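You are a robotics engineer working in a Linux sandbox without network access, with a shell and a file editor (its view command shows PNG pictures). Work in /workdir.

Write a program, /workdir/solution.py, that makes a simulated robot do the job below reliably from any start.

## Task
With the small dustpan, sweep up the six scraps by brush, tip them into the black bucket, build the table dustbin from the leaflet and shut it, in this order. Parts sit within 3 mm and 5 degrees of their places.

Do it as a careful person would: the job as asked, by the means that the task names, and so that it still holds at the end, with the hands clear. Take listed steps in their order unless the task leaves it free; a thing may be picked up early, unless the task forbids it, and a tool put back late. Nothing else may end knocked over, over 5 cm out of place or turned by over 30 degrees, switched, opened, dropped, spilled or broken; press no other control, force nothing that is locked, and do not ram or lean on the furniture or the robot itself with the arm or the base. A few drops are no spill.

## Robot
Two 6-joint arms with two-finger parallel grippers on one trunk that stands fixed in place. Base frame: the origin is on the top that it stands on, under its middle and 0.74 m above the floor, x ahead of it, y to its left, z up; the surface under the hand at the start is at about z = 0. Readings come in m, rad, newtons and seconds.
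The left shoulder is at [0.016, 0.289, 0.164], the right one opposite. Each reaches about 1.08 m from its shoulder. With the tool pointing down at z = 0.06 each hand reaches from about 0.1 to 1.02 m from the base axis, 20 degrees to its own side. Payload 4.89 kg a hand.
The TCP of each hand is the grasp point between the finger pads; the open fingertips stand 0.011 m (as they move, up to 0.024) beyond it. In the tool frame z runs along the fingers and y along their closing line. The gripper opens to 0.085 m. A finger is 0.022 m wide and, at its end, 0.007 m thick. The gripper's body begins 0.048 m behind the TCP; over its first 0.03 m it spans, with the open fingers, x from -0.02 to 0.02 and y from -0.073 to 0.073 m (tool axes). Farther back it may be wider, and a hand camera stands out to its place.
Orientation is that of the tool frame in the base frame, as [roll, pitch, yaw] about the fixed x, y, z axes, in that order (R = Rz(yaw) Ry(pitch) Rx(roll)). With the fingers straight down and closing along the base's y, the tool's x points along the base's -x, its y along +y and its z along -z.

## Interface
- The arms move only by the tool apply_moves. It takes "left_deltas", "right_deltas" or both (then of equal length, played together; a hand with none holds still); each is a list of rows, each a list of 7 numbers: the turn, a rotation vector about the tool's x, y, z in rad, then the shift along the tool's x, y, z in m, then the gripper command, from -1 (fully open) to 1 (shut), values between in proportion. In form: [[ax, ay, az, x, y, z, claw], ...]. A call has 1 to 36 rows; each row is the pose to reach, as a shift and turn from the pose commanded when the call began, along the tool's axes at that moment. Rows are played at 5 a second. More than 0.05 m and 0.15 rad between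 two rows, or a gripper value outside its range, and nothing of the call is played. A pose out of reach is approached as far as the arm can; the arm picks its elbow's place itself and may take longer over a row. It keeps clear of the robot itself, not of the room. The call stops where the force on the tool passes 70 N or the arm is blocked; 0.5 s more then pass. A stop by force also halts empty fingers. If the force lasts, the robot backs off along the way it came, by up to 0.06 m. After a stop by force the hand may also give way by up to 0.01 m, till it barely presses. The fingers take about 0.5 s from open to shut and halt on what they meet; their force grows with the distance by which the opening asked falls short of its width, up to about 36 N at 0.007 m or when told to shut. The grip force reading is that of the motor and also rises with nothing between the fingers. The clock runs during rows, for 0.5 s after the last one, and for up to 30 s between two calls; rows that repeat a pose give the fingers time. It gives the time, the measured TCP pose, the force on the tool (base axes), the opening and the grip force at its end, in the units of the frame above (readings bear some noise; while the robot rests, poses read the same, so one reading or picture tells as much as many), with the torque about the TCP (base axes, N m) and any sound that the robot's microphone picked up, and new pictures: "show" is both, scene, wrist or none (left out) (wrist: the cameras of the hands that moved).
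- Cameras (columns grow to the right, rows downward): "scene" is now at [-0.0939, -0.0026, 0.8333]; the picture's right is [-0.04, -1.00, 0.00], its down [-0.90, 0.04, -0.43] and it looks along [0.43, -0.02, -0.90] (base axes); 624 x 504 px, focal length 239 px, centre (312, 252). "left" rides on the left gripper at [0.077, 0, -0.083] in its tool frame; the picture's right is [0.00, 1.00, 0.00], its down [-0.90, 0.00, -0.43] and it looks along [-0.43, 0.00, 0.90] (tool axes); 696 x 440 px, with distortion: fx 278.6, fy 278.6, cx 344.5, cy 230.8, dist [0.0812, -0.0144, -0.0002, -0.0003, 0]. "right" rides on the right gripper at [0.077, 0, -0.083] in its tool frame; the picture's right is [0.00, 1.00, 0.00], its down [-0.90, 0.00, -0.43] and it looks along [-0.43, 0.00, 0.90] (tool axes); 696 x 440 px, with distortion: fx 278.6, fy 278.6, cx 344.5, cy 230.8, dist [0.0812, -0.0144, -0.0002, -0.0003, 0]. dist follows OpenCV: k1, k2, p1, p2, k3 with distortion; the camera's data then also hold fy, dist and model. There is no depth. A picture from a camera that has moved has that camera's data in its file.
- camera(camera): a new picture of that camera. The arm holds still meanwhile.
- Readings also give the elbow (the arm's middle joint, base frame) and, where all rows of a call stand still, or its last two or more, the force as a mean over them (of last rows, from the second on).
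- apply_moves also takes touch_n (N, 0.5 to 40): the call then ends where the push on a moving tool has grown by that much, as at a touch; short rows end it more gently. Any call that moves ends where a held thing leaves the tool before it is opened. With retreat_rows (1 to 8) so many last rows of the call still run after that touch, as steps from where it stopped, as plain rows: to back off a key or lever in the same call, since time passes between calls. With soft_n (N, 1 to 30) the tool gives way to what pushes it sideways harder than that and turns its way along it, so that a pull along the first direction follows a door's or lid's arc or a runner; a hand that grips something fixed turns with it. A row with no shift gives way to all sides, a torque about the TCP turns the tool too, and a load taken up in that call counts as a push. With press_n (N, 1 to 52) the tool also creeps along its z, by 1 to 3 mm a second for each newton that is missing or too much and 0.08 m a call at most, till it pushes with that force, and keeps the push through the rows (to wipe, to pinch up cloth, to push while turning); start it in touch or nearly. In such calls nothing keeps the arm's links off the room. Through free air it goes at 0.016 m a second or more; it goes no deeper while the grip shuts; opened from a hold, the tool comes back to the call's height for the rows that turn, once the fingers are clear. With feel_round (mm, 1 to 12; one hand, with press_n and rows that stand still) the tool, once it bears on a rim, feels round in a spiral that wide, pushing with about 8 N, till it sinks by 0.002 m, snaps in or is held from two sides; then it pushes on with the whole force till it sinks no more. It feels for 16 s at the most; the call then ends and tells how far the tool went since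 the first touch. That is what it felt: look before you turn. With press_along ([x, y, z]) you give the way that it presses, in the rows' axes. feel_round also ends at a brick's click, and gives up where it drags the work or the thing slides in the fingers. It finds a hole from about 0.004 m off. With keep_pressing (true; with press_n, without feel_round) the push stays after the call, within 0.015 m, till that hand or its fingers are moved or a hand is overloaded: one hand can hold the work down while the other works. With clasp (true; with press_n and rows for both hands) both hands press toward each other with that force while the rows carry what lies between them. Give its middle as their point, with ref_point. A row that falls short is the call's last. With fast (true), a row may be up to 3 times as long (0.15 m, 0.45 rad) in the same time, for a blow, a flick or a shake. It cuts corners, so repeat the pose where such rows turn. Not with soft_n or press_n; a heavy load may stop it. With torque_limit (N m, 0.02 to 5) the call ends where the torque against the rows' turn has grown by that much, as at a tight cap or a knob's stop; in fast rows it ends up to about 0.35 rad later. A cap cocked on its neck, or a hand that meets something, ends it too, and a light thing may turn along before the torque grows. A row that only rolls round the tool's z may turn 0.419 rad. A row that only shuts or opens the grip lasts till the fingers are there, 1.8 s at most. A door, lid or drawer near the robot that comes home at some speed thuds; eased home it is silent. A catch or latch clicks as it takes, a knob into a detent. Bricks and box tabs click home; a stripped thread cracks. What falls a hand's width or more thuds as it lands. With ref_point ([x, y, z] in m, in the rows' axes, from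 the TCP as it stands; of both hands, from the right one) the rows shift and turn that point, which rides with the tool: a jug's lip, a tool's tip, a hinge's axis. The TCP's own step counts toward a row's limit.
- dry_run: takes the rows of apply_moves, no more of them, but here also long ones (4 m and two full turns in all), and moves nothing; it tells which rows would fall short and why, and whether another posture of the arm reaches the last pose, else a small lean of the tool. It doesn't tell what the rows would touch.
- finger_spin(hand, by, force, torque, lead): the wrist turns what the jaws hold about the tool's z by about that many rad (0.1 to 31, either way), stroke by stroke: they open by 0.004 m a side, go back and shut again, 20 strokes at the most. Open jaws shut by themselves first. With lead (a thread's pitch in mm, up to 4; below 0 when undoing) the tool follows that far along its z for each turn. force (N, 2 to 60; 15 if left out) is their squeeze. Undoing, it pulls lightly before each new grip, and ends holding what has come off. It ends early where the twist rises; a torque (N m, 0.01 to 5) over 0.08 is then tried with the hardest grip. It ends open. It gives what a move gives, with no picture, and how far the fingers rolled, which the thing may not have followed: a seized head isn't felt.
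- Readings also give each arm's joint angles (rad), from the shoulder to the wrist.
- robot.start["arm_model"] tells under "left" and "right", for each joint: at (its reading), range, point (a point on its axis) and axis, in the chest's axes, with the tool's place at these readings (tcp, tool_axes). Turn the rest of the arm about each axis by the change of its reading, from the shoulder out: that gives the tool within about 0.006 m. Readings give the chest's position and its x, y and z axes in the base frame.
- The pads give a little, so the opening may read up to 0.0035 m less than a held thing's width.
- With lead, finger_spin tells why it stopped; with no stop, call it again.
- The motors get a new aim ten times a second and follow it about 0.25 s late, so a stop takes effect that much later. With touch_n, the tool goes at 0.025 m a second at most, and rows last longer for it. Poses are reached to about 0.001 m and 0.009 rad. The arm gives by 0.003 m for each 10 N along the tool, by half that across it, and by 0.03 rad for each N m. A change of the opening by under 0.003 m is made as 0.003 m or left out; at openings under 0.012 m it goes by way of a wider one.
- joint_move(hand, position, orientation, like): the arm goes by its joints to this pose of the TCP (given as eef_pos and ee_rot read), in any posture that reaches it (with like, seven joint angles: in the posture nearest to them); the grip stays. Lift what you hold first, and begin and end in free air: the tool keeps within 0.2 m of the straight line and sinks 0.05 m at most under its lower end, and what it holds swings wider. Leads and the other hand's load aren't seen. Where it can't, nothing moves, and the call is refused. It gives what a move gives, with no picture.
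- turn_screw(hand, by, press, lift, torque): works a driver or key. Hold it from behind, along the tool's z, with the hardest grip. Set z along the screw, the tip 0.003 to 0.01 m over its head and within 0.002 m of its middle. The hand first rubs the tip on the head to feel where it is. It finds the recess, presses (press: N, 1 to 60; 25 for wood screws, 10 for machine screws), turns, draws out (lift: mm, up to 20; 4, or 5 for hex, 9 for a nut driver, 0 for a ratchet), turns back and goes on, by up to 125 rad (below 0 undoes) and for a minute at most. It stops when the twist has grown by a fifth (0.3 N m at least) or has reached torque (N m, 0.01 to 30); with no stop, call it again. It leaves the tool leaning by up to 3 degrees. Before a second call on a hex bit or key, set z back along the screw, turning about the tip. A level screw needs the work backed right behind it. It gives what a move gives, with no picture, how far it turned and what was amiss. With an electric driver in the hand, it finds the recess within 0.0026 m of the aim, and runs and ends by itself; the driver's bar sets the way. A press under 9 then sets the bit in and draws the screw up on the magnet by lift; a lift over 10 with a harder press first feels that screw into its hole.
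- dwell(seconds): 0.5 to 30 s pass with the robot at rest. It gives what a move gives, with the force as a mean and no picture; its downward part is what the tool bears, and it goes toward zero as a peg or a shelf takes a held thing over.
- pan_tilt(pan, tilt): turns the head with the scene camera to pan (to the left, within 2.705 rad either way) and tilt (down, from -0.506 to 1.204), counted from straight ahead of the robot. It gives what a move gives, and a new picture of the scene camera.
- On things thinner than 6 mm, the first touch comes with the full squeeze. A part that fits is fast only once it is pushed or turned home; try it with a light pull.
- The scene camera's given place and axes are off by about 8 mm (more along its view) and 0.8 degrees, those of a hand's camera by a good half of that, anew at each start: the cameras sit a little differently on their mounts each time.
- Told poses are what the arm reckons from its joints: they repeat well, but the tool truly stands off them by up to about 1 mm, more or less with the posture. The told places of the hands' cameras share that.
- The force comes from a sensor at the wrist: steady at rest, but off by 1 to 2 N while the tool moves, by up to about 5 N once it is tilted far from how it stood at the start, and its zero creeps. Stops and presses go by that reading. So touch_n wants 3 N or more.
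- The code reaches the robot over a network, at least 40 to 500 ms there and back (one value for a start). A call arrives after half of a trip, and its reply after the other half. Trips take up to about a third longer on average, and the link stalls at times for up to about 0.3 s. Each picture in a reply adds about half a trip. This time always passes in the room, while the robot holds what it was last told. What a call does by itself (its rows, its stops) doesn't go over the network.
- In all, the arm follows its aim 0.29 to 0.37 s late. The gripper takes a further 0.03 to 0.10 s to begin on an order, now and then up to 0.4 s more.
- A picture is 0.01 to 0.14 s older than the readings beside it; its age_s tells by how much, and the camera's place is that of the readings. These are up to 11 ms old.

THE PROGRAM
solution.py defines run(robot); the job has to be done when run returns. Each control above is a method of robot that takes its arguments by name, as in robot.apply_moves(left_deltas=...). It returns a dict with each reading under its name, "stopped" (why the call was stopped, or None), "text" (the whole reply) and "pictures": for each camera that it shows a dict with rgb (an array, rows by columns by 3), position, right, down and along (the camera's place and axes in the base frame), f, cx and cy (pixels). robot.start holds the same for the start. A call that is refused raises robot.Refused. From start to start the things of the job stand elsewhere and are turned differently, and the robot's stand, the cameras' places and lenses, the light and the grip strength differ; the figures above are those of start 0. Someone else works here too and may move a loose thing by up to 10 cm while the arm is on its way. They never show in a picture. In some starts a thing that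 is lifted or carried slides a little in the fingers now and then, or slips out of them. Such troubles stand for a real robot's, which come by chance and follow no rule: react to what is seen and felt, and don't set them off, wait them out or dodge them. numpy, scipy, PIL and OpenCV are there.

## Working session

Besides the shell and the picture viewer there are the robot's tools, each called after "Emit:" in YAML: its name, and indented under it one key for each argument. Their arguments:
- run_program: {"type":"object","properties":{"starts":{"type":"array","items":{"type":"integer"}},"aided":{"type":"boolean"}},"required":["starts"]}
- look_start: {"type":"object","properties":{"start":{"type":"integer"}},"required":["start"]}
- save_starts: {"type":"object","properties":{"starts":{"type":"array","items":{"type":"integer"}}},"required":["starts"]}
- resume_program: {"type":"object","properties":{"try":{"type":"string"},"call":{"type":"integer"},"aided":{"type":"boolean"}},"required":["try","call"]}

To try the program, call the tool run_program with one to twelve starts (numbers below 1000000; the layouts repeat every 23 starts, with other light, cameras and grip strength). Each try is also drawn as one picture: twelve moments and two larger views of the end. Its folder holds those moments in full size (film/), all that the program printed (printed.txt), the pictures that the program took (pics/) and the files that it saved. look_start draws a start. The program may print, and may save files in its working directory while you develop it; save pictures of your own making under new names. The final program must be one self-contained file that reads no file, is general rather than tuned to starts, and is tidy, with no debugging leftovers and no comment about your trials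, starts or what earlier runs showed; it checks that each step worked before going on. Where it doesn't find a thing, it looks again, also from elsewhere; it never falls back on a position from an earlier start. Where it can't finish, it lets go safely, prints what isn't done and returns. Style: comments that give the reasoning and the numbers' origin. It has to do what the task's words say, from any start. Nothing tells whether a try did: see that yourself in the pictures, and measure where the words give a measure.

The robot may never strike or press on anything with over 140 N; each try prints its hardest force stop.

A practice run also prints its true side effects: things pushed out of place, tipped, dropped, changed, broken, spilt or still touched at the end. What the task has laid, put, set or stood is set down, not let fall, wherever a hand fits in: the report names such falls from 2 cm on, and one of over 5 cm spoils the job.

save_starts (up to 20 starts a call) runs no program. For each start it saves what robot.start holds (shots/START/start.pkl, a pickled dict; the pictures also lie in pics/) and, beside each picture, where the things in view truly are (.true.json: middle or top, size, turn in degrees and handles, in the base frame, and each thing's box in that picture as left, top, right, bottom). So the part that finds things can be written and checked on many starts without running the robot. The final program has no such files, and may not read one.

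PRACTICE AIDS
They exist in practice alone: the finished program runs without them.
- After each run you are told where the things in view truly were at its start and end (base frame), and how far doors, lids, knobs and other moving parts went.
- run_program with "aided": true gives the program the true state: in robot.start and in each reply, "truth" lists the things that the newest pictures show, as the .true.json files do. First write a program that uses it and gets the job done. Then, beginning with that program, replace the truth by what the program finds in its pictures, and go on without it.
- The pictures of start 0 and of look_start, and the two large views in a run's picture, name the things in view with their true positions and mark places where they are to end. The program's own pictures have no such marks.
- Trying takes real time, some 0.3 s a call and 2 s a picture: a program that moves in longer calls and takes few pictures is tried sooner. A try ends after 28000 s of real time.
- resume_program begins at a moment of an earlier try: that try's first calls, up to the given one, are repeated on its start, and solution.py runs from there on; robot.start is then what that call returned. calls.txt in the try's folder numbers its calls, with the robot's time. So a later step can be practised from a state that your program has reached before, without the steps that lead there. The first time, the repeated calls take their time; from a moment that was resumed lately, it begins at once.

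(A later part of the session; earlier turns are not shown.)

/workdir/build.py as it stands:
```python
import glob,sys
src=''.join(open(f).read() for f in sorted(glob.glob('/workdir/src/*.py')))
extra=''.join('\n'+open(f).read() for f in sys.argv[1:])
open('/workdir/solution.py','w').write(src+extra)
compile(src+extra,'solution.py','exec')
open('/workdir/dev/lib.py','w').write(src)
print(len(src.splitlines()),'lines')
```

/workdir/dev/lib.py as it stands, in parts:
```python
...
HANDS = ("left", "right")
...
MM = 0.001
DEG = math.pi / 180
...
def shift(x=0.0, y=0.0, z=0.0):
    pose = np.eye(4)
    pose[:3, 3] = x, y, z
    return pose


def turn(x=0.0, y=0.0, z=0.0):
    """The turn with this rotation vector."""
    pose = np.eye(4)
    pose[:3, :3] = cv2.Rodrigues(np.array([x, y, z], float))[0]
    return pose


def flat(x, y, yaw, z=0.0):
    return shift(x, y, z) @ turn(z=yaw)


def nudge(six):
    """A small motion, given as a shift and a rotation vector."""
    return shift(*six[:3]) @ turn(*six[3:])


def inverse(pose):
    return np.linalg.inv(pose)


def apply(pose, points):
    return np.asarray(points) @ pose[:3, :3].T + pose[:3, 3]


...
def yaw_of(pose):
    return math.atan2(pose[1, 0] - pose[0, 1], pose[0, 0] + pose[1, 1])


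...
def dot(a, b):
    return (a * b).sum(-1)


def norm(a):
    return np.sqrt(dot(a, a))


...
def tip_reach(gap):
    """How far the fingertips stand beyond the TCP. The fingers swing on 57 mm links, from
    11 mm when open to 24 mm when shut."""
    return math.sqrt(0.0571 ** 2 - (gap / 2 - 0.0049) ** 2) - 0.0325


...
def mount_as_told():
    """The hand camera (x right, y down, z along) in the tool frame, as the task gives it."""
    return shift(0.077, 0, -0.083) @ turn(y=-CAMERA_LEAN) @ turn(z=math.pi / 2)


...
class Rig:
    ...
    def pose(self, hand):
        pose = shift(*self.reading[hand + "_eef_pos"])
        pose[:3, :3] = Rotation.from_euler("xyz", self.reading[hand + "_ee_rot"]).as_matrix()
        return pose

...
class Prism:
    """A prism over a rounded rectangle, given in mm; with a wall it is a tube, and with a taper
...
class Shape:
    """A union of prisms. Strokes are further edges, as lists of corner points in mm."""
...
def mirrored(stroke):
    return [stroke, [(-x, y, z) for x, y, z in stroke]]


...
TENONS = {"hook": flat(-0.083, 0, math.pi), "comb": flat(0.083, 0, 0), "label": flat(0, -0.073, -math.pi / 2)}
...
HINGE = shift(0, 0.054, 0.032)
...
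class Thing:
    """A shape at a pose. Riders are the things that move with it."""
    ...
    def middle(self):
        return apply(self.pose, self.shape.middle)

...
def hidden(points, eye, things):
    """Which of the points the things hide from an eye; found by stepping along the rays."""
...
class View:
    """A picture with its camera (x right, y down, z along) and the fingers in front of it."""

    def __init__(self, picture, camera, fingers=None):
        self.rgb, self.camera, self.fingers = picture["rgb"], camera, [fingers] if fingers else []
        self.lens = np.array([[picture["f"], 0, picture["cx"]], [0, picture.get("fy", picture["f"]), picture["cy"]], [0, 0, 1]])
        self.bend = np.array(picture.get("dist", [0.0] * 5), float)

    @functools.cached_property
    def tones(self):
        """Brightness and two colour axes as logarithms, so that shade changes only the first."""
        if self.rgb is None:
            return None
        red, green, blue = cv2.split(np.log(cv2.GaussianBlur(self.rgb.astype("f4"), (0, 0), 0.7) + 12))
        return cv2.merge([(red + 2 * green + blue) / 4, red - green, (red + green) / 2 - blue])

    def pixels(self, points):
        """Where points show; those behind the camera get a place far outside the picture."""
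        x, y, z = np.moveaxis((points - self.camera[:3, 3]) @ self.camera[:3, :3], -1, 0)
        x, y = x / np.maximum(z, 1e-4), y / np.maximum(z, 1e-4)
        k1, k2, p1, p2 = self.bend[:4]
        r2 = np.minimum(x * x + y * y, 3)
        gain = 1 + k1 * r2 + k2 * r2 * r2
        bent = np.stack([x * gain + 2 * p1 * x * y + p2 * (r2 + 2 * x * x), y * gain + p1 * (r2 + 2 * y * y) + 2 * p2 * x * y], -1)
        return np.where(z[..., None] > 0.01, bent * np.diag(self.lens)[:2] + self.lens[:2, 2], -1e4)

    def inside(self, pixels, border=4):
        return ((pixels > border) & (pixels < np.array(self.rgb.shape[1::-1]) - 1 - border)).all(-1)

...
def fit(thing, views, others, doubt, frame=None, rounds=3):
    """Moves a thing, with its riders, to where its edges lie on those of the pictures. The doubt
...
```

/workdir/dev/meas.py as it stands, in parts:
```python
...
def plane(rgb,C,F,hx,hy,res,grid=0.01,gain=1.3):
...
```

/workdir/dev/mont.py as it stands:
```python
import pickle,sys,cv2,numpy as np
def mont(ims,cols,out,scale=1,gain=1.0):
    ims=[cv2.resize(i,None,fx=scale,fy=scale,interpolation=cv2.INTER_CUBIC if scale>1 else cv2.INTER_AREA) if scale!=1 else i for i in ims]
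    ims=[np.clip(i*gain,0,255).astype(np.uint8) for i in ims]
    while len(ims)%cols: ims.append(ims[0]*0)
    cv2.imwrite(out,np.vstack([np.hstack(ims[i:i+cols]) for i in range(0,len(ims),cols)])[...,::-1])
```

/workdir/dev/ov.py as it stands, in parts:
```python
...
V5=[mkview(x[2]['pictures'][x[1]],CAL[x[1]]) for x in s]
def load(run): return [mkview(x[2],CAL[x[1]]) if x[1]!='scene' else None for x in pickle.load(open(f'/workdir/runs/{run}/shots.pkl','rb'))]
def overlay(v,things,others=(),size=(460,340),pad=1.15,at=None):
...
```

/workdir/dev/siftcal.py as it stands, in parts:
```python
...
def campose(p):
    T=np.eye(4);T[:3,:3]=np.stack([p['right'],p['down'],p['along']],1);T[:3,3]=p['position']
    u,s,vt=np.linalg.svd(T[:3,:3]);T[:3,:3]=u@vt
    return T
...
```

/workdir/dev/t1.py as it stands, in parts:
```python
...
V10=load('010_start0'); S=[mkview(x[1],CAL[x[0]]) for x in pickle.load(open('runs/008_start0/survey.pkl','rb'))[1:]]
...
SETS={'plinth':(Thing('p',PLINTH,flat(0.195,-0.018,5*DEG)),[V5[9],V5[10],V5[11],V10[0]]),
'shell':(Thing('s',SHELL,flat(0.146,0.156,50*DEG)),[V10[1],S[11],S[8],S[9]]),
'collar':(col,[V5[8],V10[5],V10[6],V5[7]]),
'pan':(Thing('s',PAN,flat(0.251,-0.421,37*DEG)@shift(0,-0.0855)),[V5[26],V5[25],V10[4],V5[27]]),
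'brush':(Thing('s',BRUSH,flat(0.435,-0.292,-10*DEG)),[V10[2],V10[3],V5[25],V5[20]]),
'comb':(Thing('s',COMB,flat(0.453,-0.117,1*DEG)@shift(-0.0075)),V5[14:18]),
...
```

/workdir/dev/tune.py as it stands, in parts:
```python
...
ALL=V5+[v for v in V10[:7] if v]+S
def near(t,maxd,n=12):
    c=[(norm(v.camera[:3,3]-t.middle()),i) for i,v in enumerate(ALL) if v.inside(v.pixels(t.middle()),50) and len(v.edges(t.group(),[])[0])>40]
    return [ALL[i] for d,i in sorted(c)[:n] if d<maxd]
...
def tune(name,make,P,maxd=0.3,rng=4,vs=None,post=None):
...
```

View /workdir/pics/t.png

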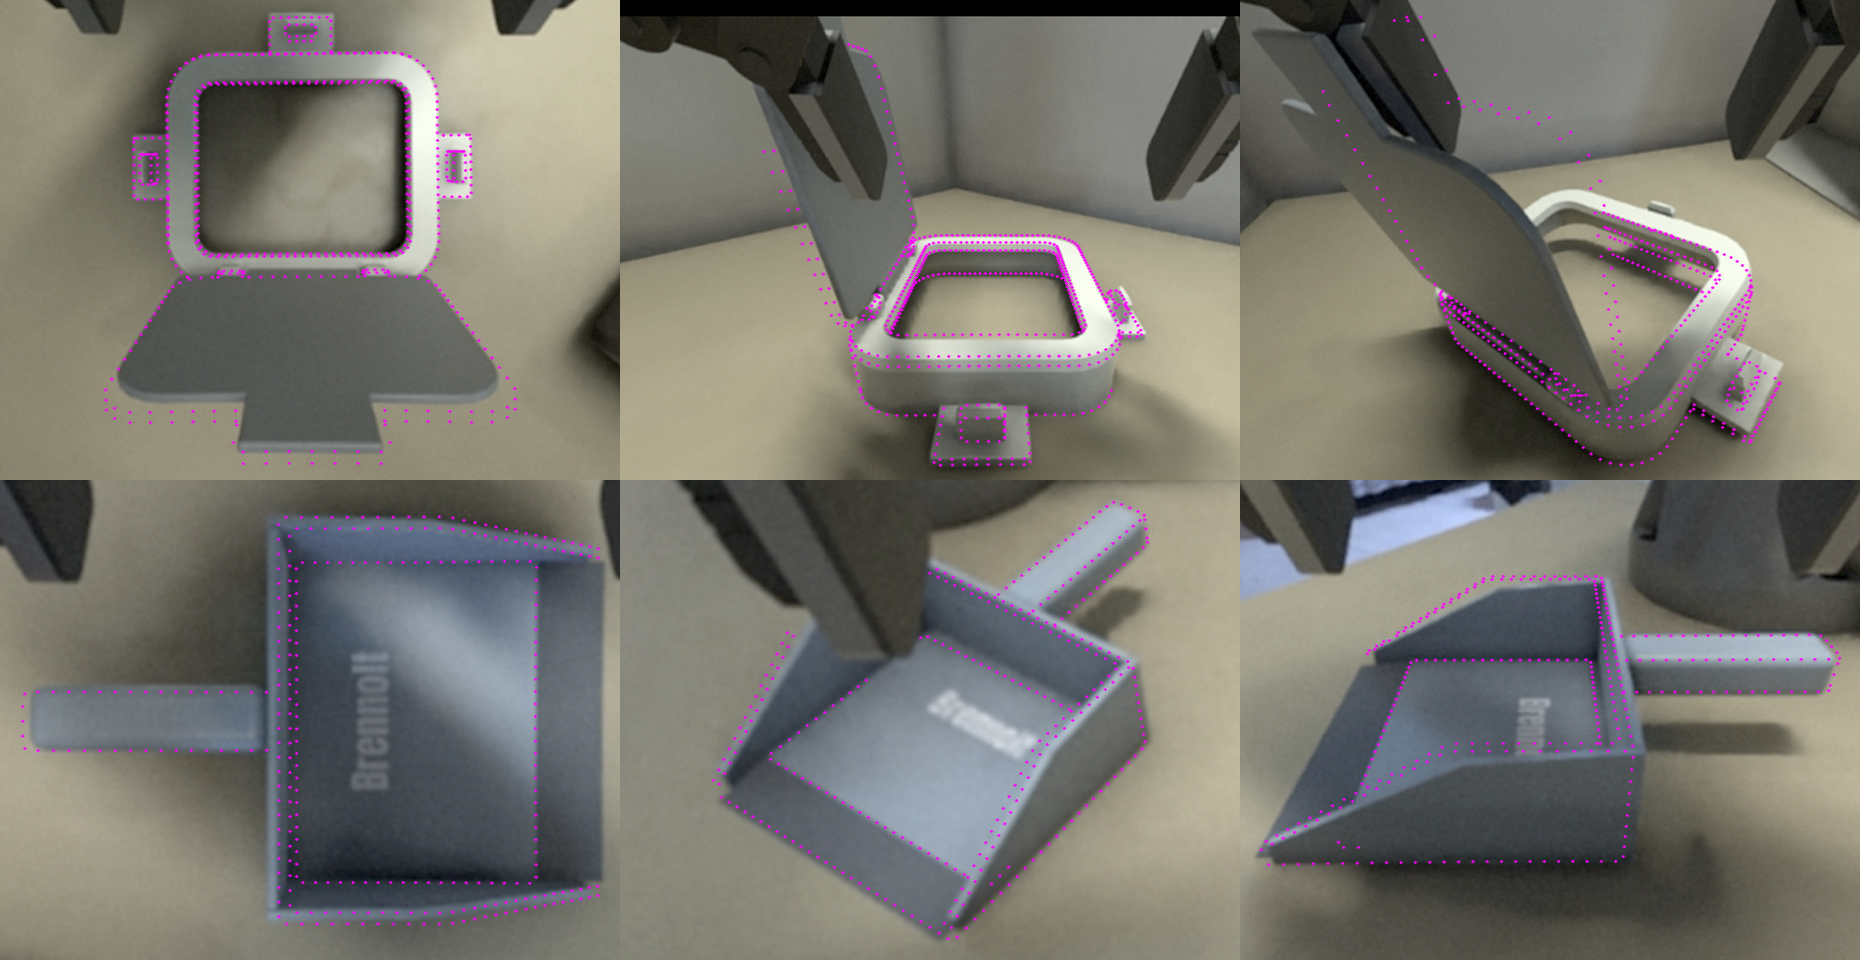

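```bash
cd /workdir && cat > dev/tune2.py <<'EOF'
from tune import *
import tune as T
T.ALL[:]=V5+[v for v in V10[:5] if v]+S
n=sys.argv[1]
if n=='collar':
    def make(w,d,c,h,tw,td,tc,th,tt,wall,tx,ty,pl,pw,pz,nw,nd,nh,**k):
        TN=[flat(-tx*MM,0,math.pi),flat(tx*MM,0,0),flat(0,-ty*MM,-math.pi/2)]
        return Shape([Prism(w,d,0,h,corner=c,wall=3),Prism(tw,td,h,th,corner=tc,wall=wall,taper=tt)]+[Prism(25,pw,2,pz,x=pl-12.5,frame=f) for f in TN]+[Prism(nw,nd,pz,nh,frame=f) for f in TN]+[Prism(12,6,th,36,x=x,y=54,role='plain') for x in(-36,36)])
    def post(t,lw,ll,lc,lt,tab,tbw,ang,hy,hz,l0,**k):
        t.riders[0].shape=Shape([Prism(lw,ll-l0,lt-3,lt,y=-(ll+l0)/2,corner=lc),Prism(tbw,tab,lt-3,lt,y=-ll-tab/2)],step=0.005)
        t.riders[0].pose=t.pose@shift(0,0.054,0.032)@turn(x=-ang*DEG)
    t=tune('collar',make,dict(lw=122,ll=101,lc=16,lt=1,tab=15,tbw=40,ang=95,hy=0,hz=0,l0=2,w=138,d=118,c=24,h=26,tw=134,td=114,tc=22,th=30,tt=-1,wall=13,tx=83,ty=73,pl=10,pw=34,pz=5,nw=6,nd=16,nh=17),0.5,5,post=post)
else:
    def make(w,L,h,ky,kz,ly,lz,ry,fz,hw,h0,h1,hl,wall):
        a=w/2;b=a-wall
        SL=shift(0,ky*MM,kz*MM)@turn(x=math.atan2(kz-lz,ky-ly))
        return Shape([Prism(w,L-ry,0,fz,y=(L+ry)/2,role='plain'),Prism(w,wall,0,h,y=L-wall/2,role='plain'),Prism(hw,hl-L,h0,h1,y=(hl+L)/2,corner=2)]
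          +[Prism(wall,L-ky,0,kz,x=x,y=(L+ky)/2,role='plain') for x in(-a+wall/2,a-wall/2)]+[Prism(wall,50,-8,0,x=x,y=-25,frame=SL,role='plain') for x in(-a+wall/2,a-wall/2)]+[Prism(wall,25,0,14,x=x,y=ky-12,role='plain') for x in(-a+wall/2,a-wall/2)],
          mirrored([(0,0,0),(a,0,0),(a,L,0),(0,L,0)])+mirrored([(a,ly,lz),(a,ky,kz),(a,L,h),(0,L,h)])+mirrored([(b,ly,lz),(b,ky,kz),(b,L-wall,h),(0,L-wall,h)])+mirrored([(0,ry,fz),(b,ry,fz),(b,L-wall,fz),(0,L-wall,fz)])+mirrored([(a,L,0),(a,L,h)]))
    t=tune('pan',make,dict(w=110,L=101,h=40,ky=52,kz=34,ly=3,lz=6,ry=20,fz=3,hw=17,h0=26,h1=38,hl=170,wall=3),0.4,5)
vs=near(t,0.5)
mont([overlay(v,[t],size=(460,340),pad=1.05) for v in vs[:4]],4,f'pics/t_{n}.png')
EOF
(python3 -W ignore dev/tune2.py collar > /tmp/a.txt 2>&1 &  python3 -W ignore dev/tune2.py pan > /tmp/b.txt 2>&1; wait); cat /tmp/a.txt /tmp/b.txt; python3 -c "
import cv2,numpy as np
cv2.imwrite('pics/t.png',np.vstack([cv2.imread('pics/t_collar.png'),cv2.imread('pics/t_pan.png')]))"
```

```text
collar 6 0.547 0.709 {'lw': 119, 'll': 103, 'lc': 18, 'lt': 1, 'tab': 16.5, 'tbw': 40.5, 'ang': 95, 'hy': 0, 'hz': 0, 'l0': -3, 'w': 133, 'd': 116.5, 'c': 22.5, 'h': 27.5, 'tw': 136, 'td': 114, 'tc': 24.5, 'th': 30, 'tt': -1, 'wall': 13, 'tx': 83, 'ty': 75, 'pl': 10, 'pw': 36, 'pz': 4, 'nw': 2, 'nd': 17, 'nh': 15.5}
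pan 7 0.628 0.665 {'w': 110, 'L': 101, 'h': 39.5, 'ky': 56, 'kz': 34, 'ly': 3, 'lz': 6, 'ry': 20, 'fz': 3, 'hw': 17.5, 'h0': 25.5, 'h1': 38, 'hl': 168, 'wall': 3}
```

View /workdir/pics/t.png

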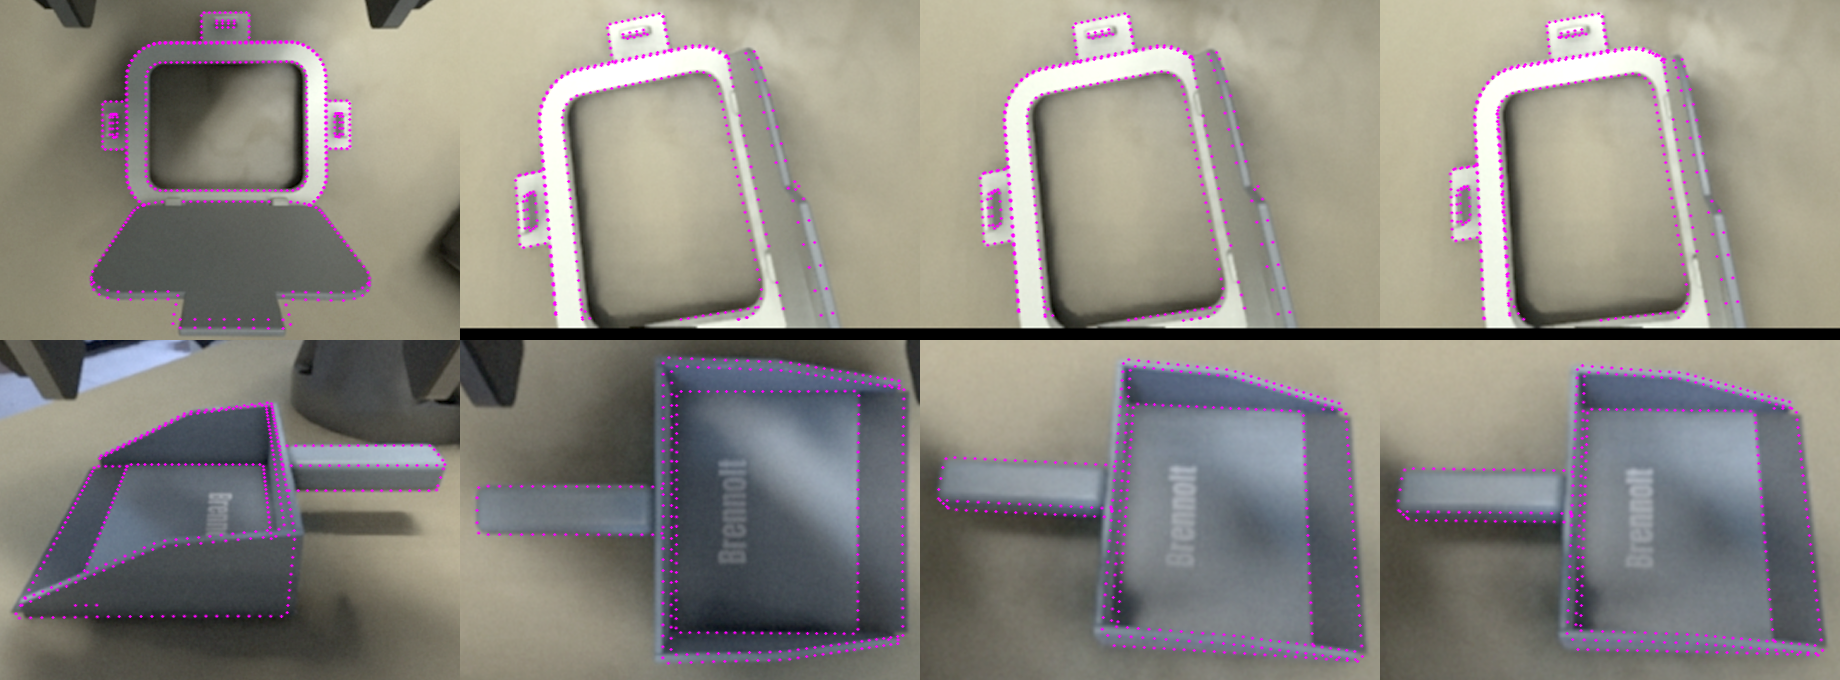

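```bash
cd /workdir && cat > dev/t3.py <<'EOF'
from t1 import *
from meas import plane
t,vs=SETS['collar']; t.riders=[]; print(fit(t,[V5[8],V10[5],V5[7]]+S[6:],[],[.002,.002,0,0,0,.03]))
for x in pickle.load(open('runs/010_start0/shots.pkl','rb'))[5][3]:
    if x['name']=='lid' or 'lid' in x['name']: print(x)
ALL=V5+V10[:6]+S
F=t.pose@HINGE@turn(x=-96*DEG)@shift(0,-0.06,0)
c=[(v,dot(v.camera[:3,3]-F[:3,3],F[:3,2])/norm(v.camera[:3,3]-F[:3,3])**2) for v in ALL if v.inside(v.pixels(F[:3,3]),20)]
c.sort(key=lambda e:-abs(e[1])); print([round(e[1],1) for e in c])
ims=[plane(v.rgb,v.camera,F@turn(z=math.pi),0.075,0.075,0.0004) for v,_ in c[:4]]
mont(ims,4,'pics/t.png')
EOF
python3 dev/t3.py
```

```text
(np.float64(0.4387815488167747), 3563)
{'name': 'lid collar', 'centre': [0.502, 0.404, 0.018], 'size': [0.186, 0.145, 0.036], 'yaw': 39.0, 'tilt': 0, 'foot_top_z': [0.0, 0.036]}
{'name': 'table bin lid', 'centre': [0.457, 0.458, 0.085], 'handles': [[0.453, 0.464, 0.148]], 'moves': 'turns', 'axis': [-0.77, -0.63, 0.0], 'pivot': [0.46, 0.455, 0.032], 'now': 96.0, 'shut_open': [0.0, 96.0]}
[np.float64(-2.2), np.float64(-1.9), np.float64(1.0), np.float64(-0.8), np.float64(-0.6), np.float64(-0.6), np.float64(-0.5), np.float64(-0.4)]
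```

View /workdir/pics/t.png

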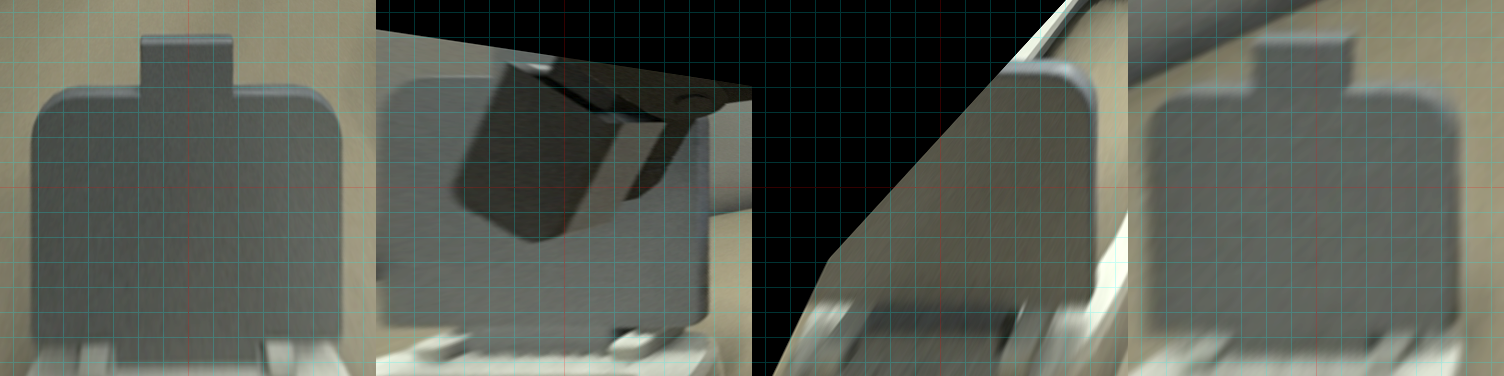

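```bash
cd /workdir && cat > dev/t3.py <<'EOF'
from t1 import *
from meas import plane
t,vs=SETS['collar']; t.riders=[]; print(fit(t,[V5[8],V10[5],V5[7]]+S[6:],[],[.002,.002,0,0,0,.03]),t.pose[:2,3],yaw_of(t.pose)/DEG)
ims=[]
for v in (V5[8],V5[7],V10[5]):
    print(apply(inverse(t.pose),v.camera[:3,3]))
for f,vv in ((TENONS['label'],(V5[8],V5[7],V10[5])),(TENONS['hook'],(V5[8],V10[5])),(TENONS['comb'],(V5[8],))):
    for v in vv: ims.append(plane(v.rgb,v.camera,t.pose@f@shift(z=0.017),0.02,0.025,0.00014,grid=0.005,gain=1.0))
mont(ims,6,'pics/t.png')
EOF
python3 dev/t3.py
```

```text
(np.float64(0.4387815488167747), 3563) [0.49382282 0.41305675] 39.57187349349115
[ 0.00359214 -0.00892186  0.28002352]
[-0.05501533  0.05512592  0.30391707]
[-0.17759966 -0.00727921  0.11939672]
```

View /workdir/pics/t.png

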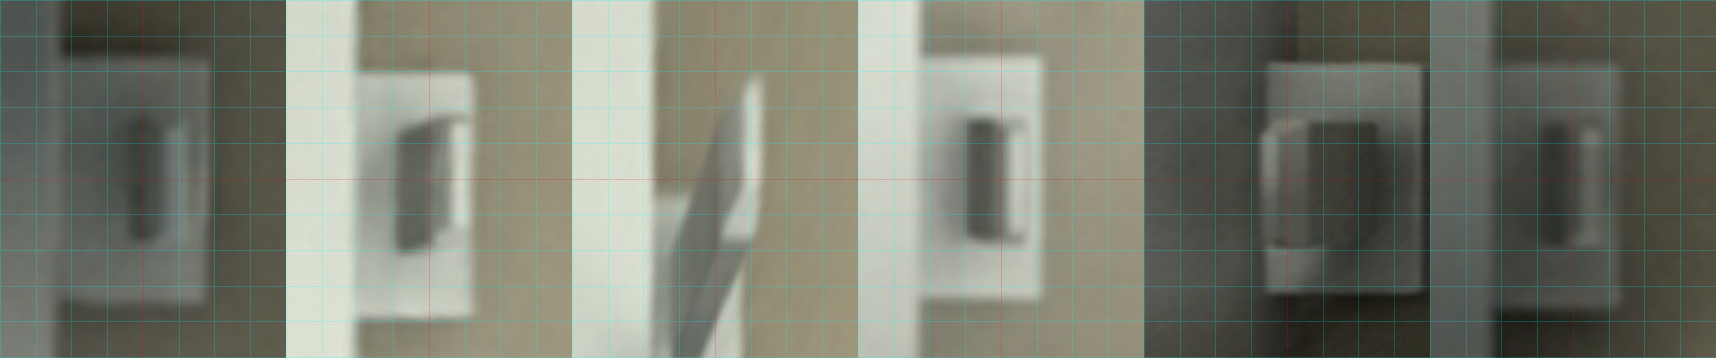

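```bash
cd /workdir && ls runs | tr '\n' ' '; cat > /tmp/q.py <<'EOF'
import pickle,sys,numpy as np,math,glob
for r in ('014_start0','015_start0','016_start0','017_start0'):
    try: s=pickle.load(open(f'/workdir/runs/{r}/shots.pkl','rb'))
    except Exception as e: print(r,e); continue
    for x in s:
        T={t['name']:t for t in x[3] or []}
        if 'lid collar' in T and T['lid collar']['centre'][2]>0.1:
            c=T['lid collar']; a=math.radians(c['yaw']); R=np.array([[math.cos(a),-math.sin(a)],[math.sin(a),math.cos(a)]])
            m=np.array(c['centre'][:2])+R@[0,0.0125]
            print(r,x[0],c['centre'],c['yaw'],c['tilt'],[(n[-5:],np.round((np.array(T[n]['centre'][:2])-m)@R,4).tolist(),T[n]['foot_top_z'],T[n]['yaw']) for n in('brush comb','brush hook','label clip','bin shell') if n in T and T[n]['centre'][2]>0.05])
EOF
python3 /tmp/q.py | tail -12
```

```text
002_start1 004_start0 005_start0 006_start0 007_start2 008_start0 008_start1 008_start10 008_start11 008_start2 008_start3 008_start4 008_start5 008_start6 008_start7 008_start8 008_start9 009_start12 009_start13 009_start14 009_start15 009_start16 009_start17 009_start18 009_start19 009_start20 009_start21 009_start22 010_start0 011_start0 012_start0 013_start0 014_start0 015_start0 016_start0 017_start0 018_start0 019_start2 020_start2 021_start2 017_start0 pressed [0.197, -0.032, 0.158] 5.0 0 [(' comb', [0.0914, -0.0004], [0.146, 0.168], 5.0), ('shell', [0.0001, 0.0005], [0.012, 0.15], 4.0)]
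017_start0 pressed [0.198, -0.032, 0.158] 5.0 0 [(' comb', [0.0905, 0.0007], [0.146, 0.168], 5.0), ('shell', [-0.0009, 0.0006], [0.012, 0.151], 4.0)]
017_start0 pressed [0.197, -0.032, 0.158] 5.0 0 [(' comb', [0.0915, 0.0006], [0.145, 0.167], 5.0), ('shell', [0.0001, 0.0005], [0.012, 0.15], 4.0)]
017_start0 comb on [0.197, -0.032, 0.158] 5.0 0 [(' comb', [0.0914, -0.0004], [0.145, 0.167], 5.0), ('shell', [0.0001, 0.0005], [0.012, 0.15], 4.0)]
017_start0 hook held [0.197, -0.032, 0.158] 5.0 0 [(' comb', [0.0914, -0.0004], [0.145, 0.167], 5.0), (' hook', [0.2433, -0.2265], [0.299, 0.323], -180.0), ('shell', [0.0001, 0.0005], [0.012, 0.15], 4.0)]
017_start0 hook over [0.197, -0.032, 0.158] 5.0 0 [(' comb', [0.0914, -0.0004], [0.145, 0.167], 5.0), (' hook', [-0.0923, -0.0004], [0.167, 0.192], 5.0), ('shell', [0.0001, 0.0005], [0.012, 0.15], 4.0)]
017_start0 hook down [0.197, -0.032, 0.158] 5.0 0 [(' comb', [0.0915, 0.0006], [0.145, 0.167], 5.0), (' hook', [-0.0922, 0.0006], [0.146, 0.171], 5.0), ('shell', [0.0001, 0.0005], [0.012, 0.15], 5.0)]
017_start0 pressed [0.197, -0.032, 0.158] 5.0 0 [(' comb', [0.0915, 0.0006], [0.145, 0.167], 5.0), (' hook', [-0.0922, 0.0006], [0.146, 0.171], 5.0), ('shell', [0.0001, 0.0005], [0.012, 0.15], 5.0)]
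017_start0 pressed [0.197, -0.032, 0.158] 5.0 0 [(' comb', [0.0915, 0.0006], [0.145, 0.167], 5.0), (' hook', [-0.0922, 0.0006], [0.146, 0.17], 5.0), ('shell', [0.0001, 0.0005], [0.012, 0.15], 5.0)]
017_start0 pressed [0.197, -0.032, 0.158] 5.0 0 [(' comb', [0.0915, 0.0006], [0.145, 0.167], 5.0), (' hook', [-0.0922, 0.0006], [0.145, 0.169], 5.0), ('shell', [0.0001, 0.0005], [0.012, 0.15], 5.0)]
017_start0 hook on [0.197, -0.032, 0.158] 5.0 0 [(' comb', [0.0915, 0.0006], [0.145, 0.167], 5.0), (' hook', [-0.0922, 0.0006], [0.145, 0.169], 5.0), ('shell', [0.0001, 0.0005], [0.012, 0.15], 5.0)]
017_start0 clips [0.176, 0.167, 0.111] 7.0 71 [(' comb', [0.0919, -0.0107], [0.08, 0.116], 7.0), (' hook', [-0.0922, -0.0082], [0.081, 0.118], 7.0), ('shell', [-0.0005, -0.082], [-0.003, 0.152], 6.0)]
```

```bash
cd /workdir && cat > dev/t3.py <<'EOF'
from t1 import *
from meas import plane
t,vs=SETS['label']; print(fit(t,vs,[],[.002,.002,0,0,0,.03]))
ims=[]
for v in V5[19:28]+V10[2:4]:
    e=apply(inverse(t.pose),v.camera[:3,3])
    if not v.inside(v.pixels(t.middle())) or norm(e)>0.25: continue
    print(np.round(e,3))
    if e[2]<-0.04: ims.append(plane(v.rgb,v.camera,t.pose@turn(x=math.pi),0.015,0.025,0.00014,grid=0.005,gain=1.6))
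    if abs(e[1])>0.05: ims.append(plane(v.rgb,v.camera,t.pose@shift(0,0.015*np.sign(e[1]),0.011)@turn(x=math.pi/2),0.015,0.025,0.00014,grid=0.005,gain=1.6))
    if e[2]>0.06: ims.append(plane(v.rgb,v.camera,t.pose@shift(z=0.022),0.015,0.025,0.00014,grid=0.005,gain=1.6))
mont(ims,8,'pics/t.png')
EOF
python3 dev/t3.py
```

```text
(np.float64(0.5794687015010694), 467)
[-0.139  0.055  0.183]
[-0.159  0.003  0.015]
[-0.128  0.095  0.013]
[-0.128  0.002 -0.085]
[-0.094  0.119  0.152]
```

View /workdir/pics/t.png

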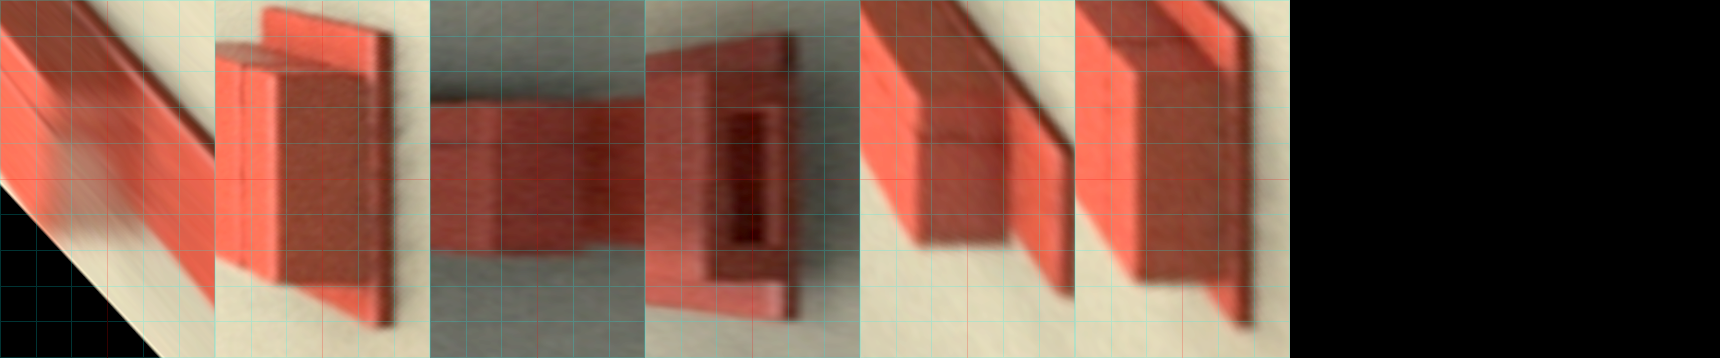

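```bash
cd /workdir && cat > src/41_parts.py <<'EOF'
# The parts, measured in close pictures. Each has its origin in the middle of its foot.
PLINTH = Shape([Prism(130, 110, 0, 12, corner=22), Prism(120, 100, 12, 22, corner=17, wall=4, taper=-1),
                Prism(112, 80, 12, 20.5), Prism(30, 30, 12, 20.5, corner=15, role="recess")]
               + [Prism(27.5, 62, 12, 20.5, x=x, role="recess") for x in (-38.25, 38.25)])
LYING = shift(z=0.0125) @ turn(x=math.pi / 2)
ROLL = Shape([Prism(25, 25, -30, 30, corner=12.5, frame=LYING),
              Prism(25, 25, -12, 12, corner=12.5, frame=LYING)], step=0.002)
POD = Shape([Prism(28, 28, 0, 24, corner=14, taper=2)], step=0.002)
SHELL = Shape([Prism(130, 110, 0, 138, corner=22, wall=3), Prism(137, 117, 124, 128, corner=25, wall=4),
               Prism(126, 106, 30, 34, corner=20, wall=12)], step=0.006)
BUCKET = Shape([Prism(118, 98, 0, 114, corner=17, wall=3, taper=5), Prism(106, 86, 0, 3, corner=10, role="plain"),
                Prism(104, 84, 0, 3, corner=9, role="recess")], step=0.006)
HOOP = Shape([Prism(128.5, 108.5, 0, 12, corner=22, wall=4.2)])
# The collar's hinge is on its +y side. The tenons are named after the clips that go on them,
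# as the leaflet's view from the front has them; a clip's +x points away from the bin.
TENONS = {"hook": flat(-0.084, 0, math.pi), "comb": flat(0.084, 0, 0), "label": flat(0, -0.076, -math.pi / 2)}
COLLAR = Shape([Prism(138, 118, 0, 26, corner=25, wall=3), Prism(134, 114, 26, 30, corner=23, wall=13, taper=-2)]
               + [Prism(26, 35, 2, 5, x=-4, frame=frame) for frame in TENONS.values()]
               + [Prism(3.5, 16, 5, 20.5, taper=-1, frame=frame) for frame in TENONS.values()]
               + [Prism(12, 8, 30, 36, x=x, y=54, role="plain") for x in (-36, 36)])
HINGE = shift(0, 0.054, 0.032)
LID_OPEN = 95.5 * DEG
LID = Shape([Prism(124, 101, -2, 1, y=-52.5, corner=18), Prism(36, 18, -2, 1, y=-112)], step=0.006)
COMB = Shape([Prism(14, 30, 0, 22)] + [Prism(15, 2.8, 13.5, 21.5, x=14.5, y=y) for y in np.linspace(-13.5, 13.5, 6)],
             step=0.002)
HOOK = Shape([Prism(14, 30, 0, 22)] + [Prism(17, 5, 13.5, 17, x=15.5, y=y) for y in (-11, 11)]
             + [Prism(4, 5, 17, 24, x=22, y=y) for y in (-11, 11)], step=0.002)
LABEL = Shape([Prism(14, 30, 0, 22), Prism(2.6, 42, 2, 22, x=8.3),
               Prism(8.5, 20, -1, 0, frame=turn(x=math.pi), role="recess")], step=0.002)
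# The dustpan's origin is the middle of its lip, and its handle points along +y.
SLOPE = shift(0, 0.055, 0.034) @ turn(x=math.atan2(28, 52))
PAN = Shape([Prism(110, 81, 0, 3, y=60.5, role="plain"), Prism(110, 3, 0, 40, y=99.5, role="plain"),
             Prism(17.5, 68, 25.5, 38, y=135, corner=2)]
            + [prism for x in (-53.5, 53.5) for prism in (
                Prism(3, 46, 0, 35, x=x, y=78, role="plain"), Prism(3, 27, 0, 20, x=x, y=42, role="plain"),
                Prism(3, 57, -6, 0, x=x, y=-28.5, frame=SLOPE, role="plain"))],
            mirrored([(0, 0, 0), (55, 0, 0), (55, 101, 0), (0, 101, 0)])
            + mirrored([(55, 3, 6), (55, 55, 34), (55, 101, 40), (0, 101, 40)])
            + mirrored([(52, 3, 6), (52, 55, 34), (52, 98, 40), (0, 98, 40)])
            + mirrored([(0, 20, 3), (52, 20, 3), (52, 98, 3), (0, 98, 3)])
            + mirrored([(55, 101, 0), (55, 101, 40)]))
BRUSH = Shape([Prism(84, 33.5, 31, 53, corner=4), Prism(77, 28, 0, 31, taper=1)], step=0.003)
SCRAP = Shape([Prism(22, 22, 0, 13, corner=11)])


def gripper_shape(gap):
    """What the hand's own camera sees of the fingers: the pads and the links behind them."""
    tip, face = tip_reach(gap) / MM, gap / 2 / MM
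    return Shape([Prism(wide, deep, tip - back, tip - front, y=side * (face + off + deep / 2), role="plain")
                  for side in (-1, 1) for wide, deep, back, front, off in
                  ((23, 8.5, 39, -0.5, -0.3), (18, 12, 45, 4, 4), (30, 22, 70, 30, 3), (42, 50, 100, 42, 6))])


EOF
cat > src/52_calibration.py <<'EOF'
def features(view):
    """SIFT points as rays in the camera's frame, and their descriptors."""
    grey = cv2.resize(cv2.cvtColor(view.rgb, cv2.COLOR_RGB2GRAY), None, fx=2, fy=2, interpolation=cv2.INTER_CUBIC)
    free = cv2.resize(view.free.astype("u1"), grey.shape[::-1])
    spots, marks = cv2.SIFT_create(contrastThreshold=0.01, enable_precise_upscale=True).detectAndCompute(grey, free)
    rays = view.rays((np.array([spot.pt for spot in spots]) + 0.5) / 2 - 0.5)
    return rays, np.sqrt(marks / marks.sum(1, keepdims=True))


def mount_error(views):
    """How a hand camera sits off its told place: the small motion that makes the rays to the
    same spot meet, over all pairs of its pictures."""
    found = [features(view) for view in views]
    pairs, rays = [], []
    for i, j in itertools.combinations(range(len(views)), 2):
        likeness = found[i][1] @ found[j][1].T
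        order, rows = np.argsort(-likeness, 1), np.arange(len(likeness))
        # Lowe's ratio test (0.8, here squared), and each must be the other's best match.
        sure = (1 - likeness[rows, order[:, 0]] < 0.64 * (1 - likeness[rows, order[:, 1]]))
        sure &= likeness.argmax(0)[order[:, 0]] == rows
        pairs += [(i, j)] * sure.sum()
        rays.append(np.stack([found[i][0][sure], found[j][0][order[sure, 0]]], 1))
    cameras, rays = np.array([view.camera for view in views])[np.array(pairs)], np.concatenate(rays)

    def meet(six):
        """By how many pixels each pair of rays misses, and how far along the first one."""
        moved = cameras @ nudge(six)
        a, b = np.einsum("nkij,nkj->kni", moved[..., :3, :3], rays)
        base, normal = moved[:, 1, :3, 3] - moved[:, 0, :3, 3], np.cross(a, b)
        miss = 280 * dot(base, normal) / np.hypot(norm(np.cross(base, a)), norm(np.cross(base, b)))
        depth = dot(np.cross(base, b), normal) / (dot(normal, normal) + 1e-12)
        return miss, depth, moved[:, 0, 2, 3] + depth * a[:, 2]

    error = np.zeros(6)
    miss, depth, height = meet(error)
    likely = (np.abs(miss) < 10) & (depth > 0.08) & (depth < 1) & (height > -0.02) & (height < 0.28)
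    doubt = np.repeat([0.005, 0.008], 3)      # as the task states it for the hands' cameras
    for scale in (3, 1, 0.5, 0.3):
        error = optimize.least_squares(lambda six: np.concatenate([meet(six)[0][likely], 0.1 * six / doubt]), error,
                                       loss="cauchy", f_scale=scale, x_scale=MM).x
    return nudge(error)


EOF
python3 - <<'EOF'
s=open('/workdir/src/50_sight.py').read()
s=s.replace('''    def pixels(self, points):''','''    @functools.cached_property
    def free(self):
        """The pixels that the fingers leave free, with 8 px to spare."""
        coarse = np.stack(np.meshgrid(*(np.arange(2, size, 4) for size in self.rgb.shape[1::-1])), -1)
        far = apply(self.camera, 0.25 * self.rays(coarse))
        covered = hidden(far, self.camera[:3, 3], self.fingers).reshape(coarse.shape[:2]).astype("u1")
        return cv2.resize(cv2.dilate(covered, np.ones((5, 5))), self.rgb.shape[1::-1]) == 0

    def pixels(self, points):''')
open('/workdir/src/50_sight.py','w').write(s)
EOF
python3 build.py
cat > dev/sv.py <<'EOF'
import sys,pickle,glob,time,os
sys.path.insert(0,'/workdir/dev')
from lib import *
import lib
from mont import mont
from siftcal import campose
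G85=gripper_shape(0.085)
def raw(n):
    s=pickle.load(open(glob.glob(f'/workdir/runs/00[89]_start{n}/survey.pkl')[0],'rb')); T={}
    for x in s:
        for t in x[2]: T[(t['name'],tuple(t['centre']))]=t
    return s,list(T.values())
def views(n):
    s,T=raw(n); f=f'/workdir/dev/cal/{n}.pkl'; cal=pickle.load(open(f,'rb')) if os.path.exists(f) else {}; out=[]
    for h in ('right','left'):
        vs=[View(x[1],campose(x[1]),Thing('f',G85,campose(x[1])@inverse(mount_as_told()))) for x in s if x[0]==h]
        if h not in cal: cal[h]=mount_error(vs); pickle.dump(cal,open(f,'wb'))
        for v in vs: v.camera=v.camera@cal[h]; v.hand=h
        out+=vs
    return out,T
NAMES={'bin plinth':('plinth',PLINTH,(0,0)),'bin shell':('shell',SHELL,(0,0)),'black bucket':('bucket',BUCKET,(0,0)),'liner hoop':('hoop',HOOP,(0,0)),'lid collar':('collar',COLLAR,(0,0.0125)),
 'small dustpan':('pan',PAN,(0,-0.0855)),'hand brush':('brush',BRUSH,(0,0)),'small bag roll':('roll',ROLL,(0,0)),'charcoal pod':('pod',POD,(0,0)),'brush comb':('comb',COMB,(-0.0075,0)),'brush hook':('hook',HOOK,(0.0085,0)),'label clip':('label',LABEL,(0,0))}
def true_things(T):
    out=[]
    for t in T:
        if t['name'] not in NAMES: continue
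        n,sh,off=NAMES[t['name']]; p=flat(*t['centre'][:2],t['yaw']*DEG)@shift(*off)
        if n=='hook': p=p@turn(z=math.pi)
        if n=='label': p=p@flat(0,0,-math.pi/2,0.0098)@turn(y=math.pi/2)@shift(0,0,-0.011)
        if any(o.name==n and norm(o.pose[:3,3]-p[:3,3])<0.01 for o in out): continue
        th=Thing(n,sh,p); th.tilt=t['tilt']; out.append(th)
    return out
if __name__=='__main__':
    for n in map(int,sys.argv[1:]):
        t0=time.time(); vs,T=views(n); th=true_things(T); t1=time.time()-t0; r=[]
        for h in HANDS:
            E=[];Q=[]
            for t in th:
                if t.name in('plinth','shell','bucket','hoop','collar','pan') and not t.tilt:
                    p=t.pose.copy(); q=fit(t,[v for v in vs if v.hand==h],th,[.002,.002,0,0,0,.02])
                    if q[1]>150: E.append((t.pose-p)[:2,3]*1000); Q.append(q[0])
                    t.pose=p
            r.append(f'{h} mean {np.round(np.mean(E,0),1)} sd {np.round(np.std(E,0),1)} share {np.round(Q,2)}')
        print(n,round(t1,1),*r,flush=True)
EOF
mkdir -p dev/cal; export OMP_NUM_THREADS=1; (python3 dev/sv.py $(seq 0 11) > /tmp/a.txt 2>&1 &  python3 dev/sv.py $(seq 12 22) > /tmp/b.txt 2>&1; wait); cat /tmp/a.txt /tmp/b.txt
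```

```text
714 lines
0 6.2 left mean [-0.  -0.5] sd [0.6 0.5] share [0.51 0.68 0.64 0.77 0.6  0.46] right mean [-0.7 -0. ] sd [0.7 0.9] share [0.54 0.62 0.68 0.62 0.52]
1 10.3 left mean [ 0.3 -0.6] sd [0.4 0.9] share [0.59 0.56 0.58 0.68 0.59 0.39] right mean [ 0.7 -1.5] sd [1.  1.4] share [0.61 0.71 0.68 0.65 0.51]
2 11.4 left mean [-0.9 -0.5] sd [0.4 1. ] share [0.62 0.51 0.62 0.7  0.54 0.36] right mean [-0.4 -0.5] sd [0.5 0.8] share [0.69 0.71 0.79 0.7  0.49]
3 18.7 left mean [0.6 2.6] sd [0.8 0.8] share [0.54 0.74 0.62 0.75 0.56 0.46] right mean [ 0. -0.] sd [0.3 1.5] share [0.56 0.62 0.57 0.55 0.51]
4 4.9 left mean [ 0.7 -0.9] sd [0.1 0.3] share [0.61 0.6  0.66 0.54 0.5 ] right mean [1.  0.3] sd [0.6 0.3] share [0.59 0.69 0.51 0.43 0.58]
5 9.2 left mean [-1.8  0.2] sd [0.7 1.1] share [0.62 0.72 0.73 0.81 0.67 0.52] right mean [-0.8  0.6] sd [1.1 0.3] share [0.58 0.64 0.7 ]
6 8.0 left mean [-0.2 -0.6] sd [0.7 0.8] share [0.6  0.78 0.69 0.79 0.61 0.56] right mean [ 0.1 -0.4] sd [0.3 0.9] share [0.58 0.61 0.61 0.57]
7 4.4 left mean [0.7 0.5] sd [0.4 0.3] share [0.5  0.53 0.59 0.5  0.5 ] right mean [ 0.  -0.6] sd [1.  1.3] share [0.55 0.56 0.62 0.44 0.43]
8 7.0 left mean [0.4 0.4] sd [0.3 0.2] share [0.51 0.55 0.71 0.54 0.47] right mean [0.5 0.3] sd [0.6 1.4] share [0.54 0.7  0.76 0.68 0.55]
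9 4.6 left mean [-0.3  0.3] sd [0.2 0.5] share [0.56 0.56 0.7  0.55 0.5 ] right mean [-0.3  0.1] sd [0.9 0.8] share [0.59 0.66 0.72 0.61 0.47]
10 4.6 left mean [-0.5  0.1] sd [0.2 0.6] share [0.59 0.57 0.68 0.54 0.45] right mean [ 0.5 -0.5] sd [0.6 0.8] share [0.55 0.59 0.68 0.58 0.45]
11 12.8 left mean [0.6 0.3] sd [0.8 0.3] share [0.7  0.68 0.83 0.64 0.49] right mean [ 1.7 -0.9] sd [1.3 1.1] share [0.51 0.62 0.73 0.65 0.55]
12 6.7 left mean [-0.5  0.2] sd [0.3 0.4] share [0.65 0.61 0.74 0.65 0.47] right mean [ 0.3 -1. ] sd [0.9 1.7] share [0.54 0.64 0.7  0.61 0.4 ]
13 9.3 left mean [-0.6 -0.5] sd [0.8 0.4] share [0.58 0.66 0.69 0.79 0.61 0.41] right mean [0.6 1.1] sd [1.1 1.1] share [0.55 0.61 0.67 0.49]
14 6.6 left mean [0.2 1.1] sd [1.  1.6] share [0.6  0.66 0.63 0.75 0.62 0.46] right mean [-0.3 -0.5] sd [0.9 1.6] share [0.52 0.54 0.57 0.54 0.45]
15 10.5 left mean [0.7 0.4] sd [2.2 0.6] share [0.57 0.69 0.59 0.68 0.5 ] right mean [0.6 0.2] sd [1.  1.2] share [0.61 0.71 0.69 0.59]
16 35.0 left mean [0.2 0.5] sd [0.3 0.3] share [0.8  0.69 0.79 0.67 0.5 ] right mean [-1.1 -1.6] sd [0.8 1.3] share [0.62 0.69 0.75 0.65 0.51]
17 8.4 left mean [ 0.4 -1.1] sd [0.3 0.9] share [0.68 0.76 0.71 0.83 0.66 0.46] right mean [ 0.4 -0.7] sd [0.6 0.6] share [0.56 0.6  0.64]
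18 10.6 left mean [-0.2 -1.1] sd [0.2 0.6] share [0.59 0.79 0.69 0.81 0.67 0.46] right mean [-0.   0.3] sd [0.2 0.3] share [0.59 0.63 0.67 0.55]
19 8.0 left mean [-0.2  0.5] sd [0.3 0.2] share [0.68 0.72 0.67 0.75 0.63 0.44] right mean [-0.2 -0.9] sd [1.1 0.3] share [0.6  0.63 0.61 0.59 0.41]
20 7.4 left mean [0.6 0.4] sd [0.2 0.3] share [0.66 0.63 0.76 0.62 0.52] right mean [-0.9 -1.9] sd [1.  1.5] share [0.61 0.7  0.76 0.64 0.57]
21 6.8 left mean [ 0.4 -0.3] sd [0.4 0.5] share [0.72 0.72 0.67 0.78 0.65 0.5 ] right mean [ 0.8 -1.8] sd [0.3 1.8] share [0.66 0.69 0.74 0.65 0.57]
22 14.3 left mean [0.4 0.2] sd [1.3 0.6] share [0.55 0.56 0.63 0.75 0.56 0.52] right mean [-0.4 -0.4] sd [1.  0.2] share [0.64 0.68 0.7 ]
```

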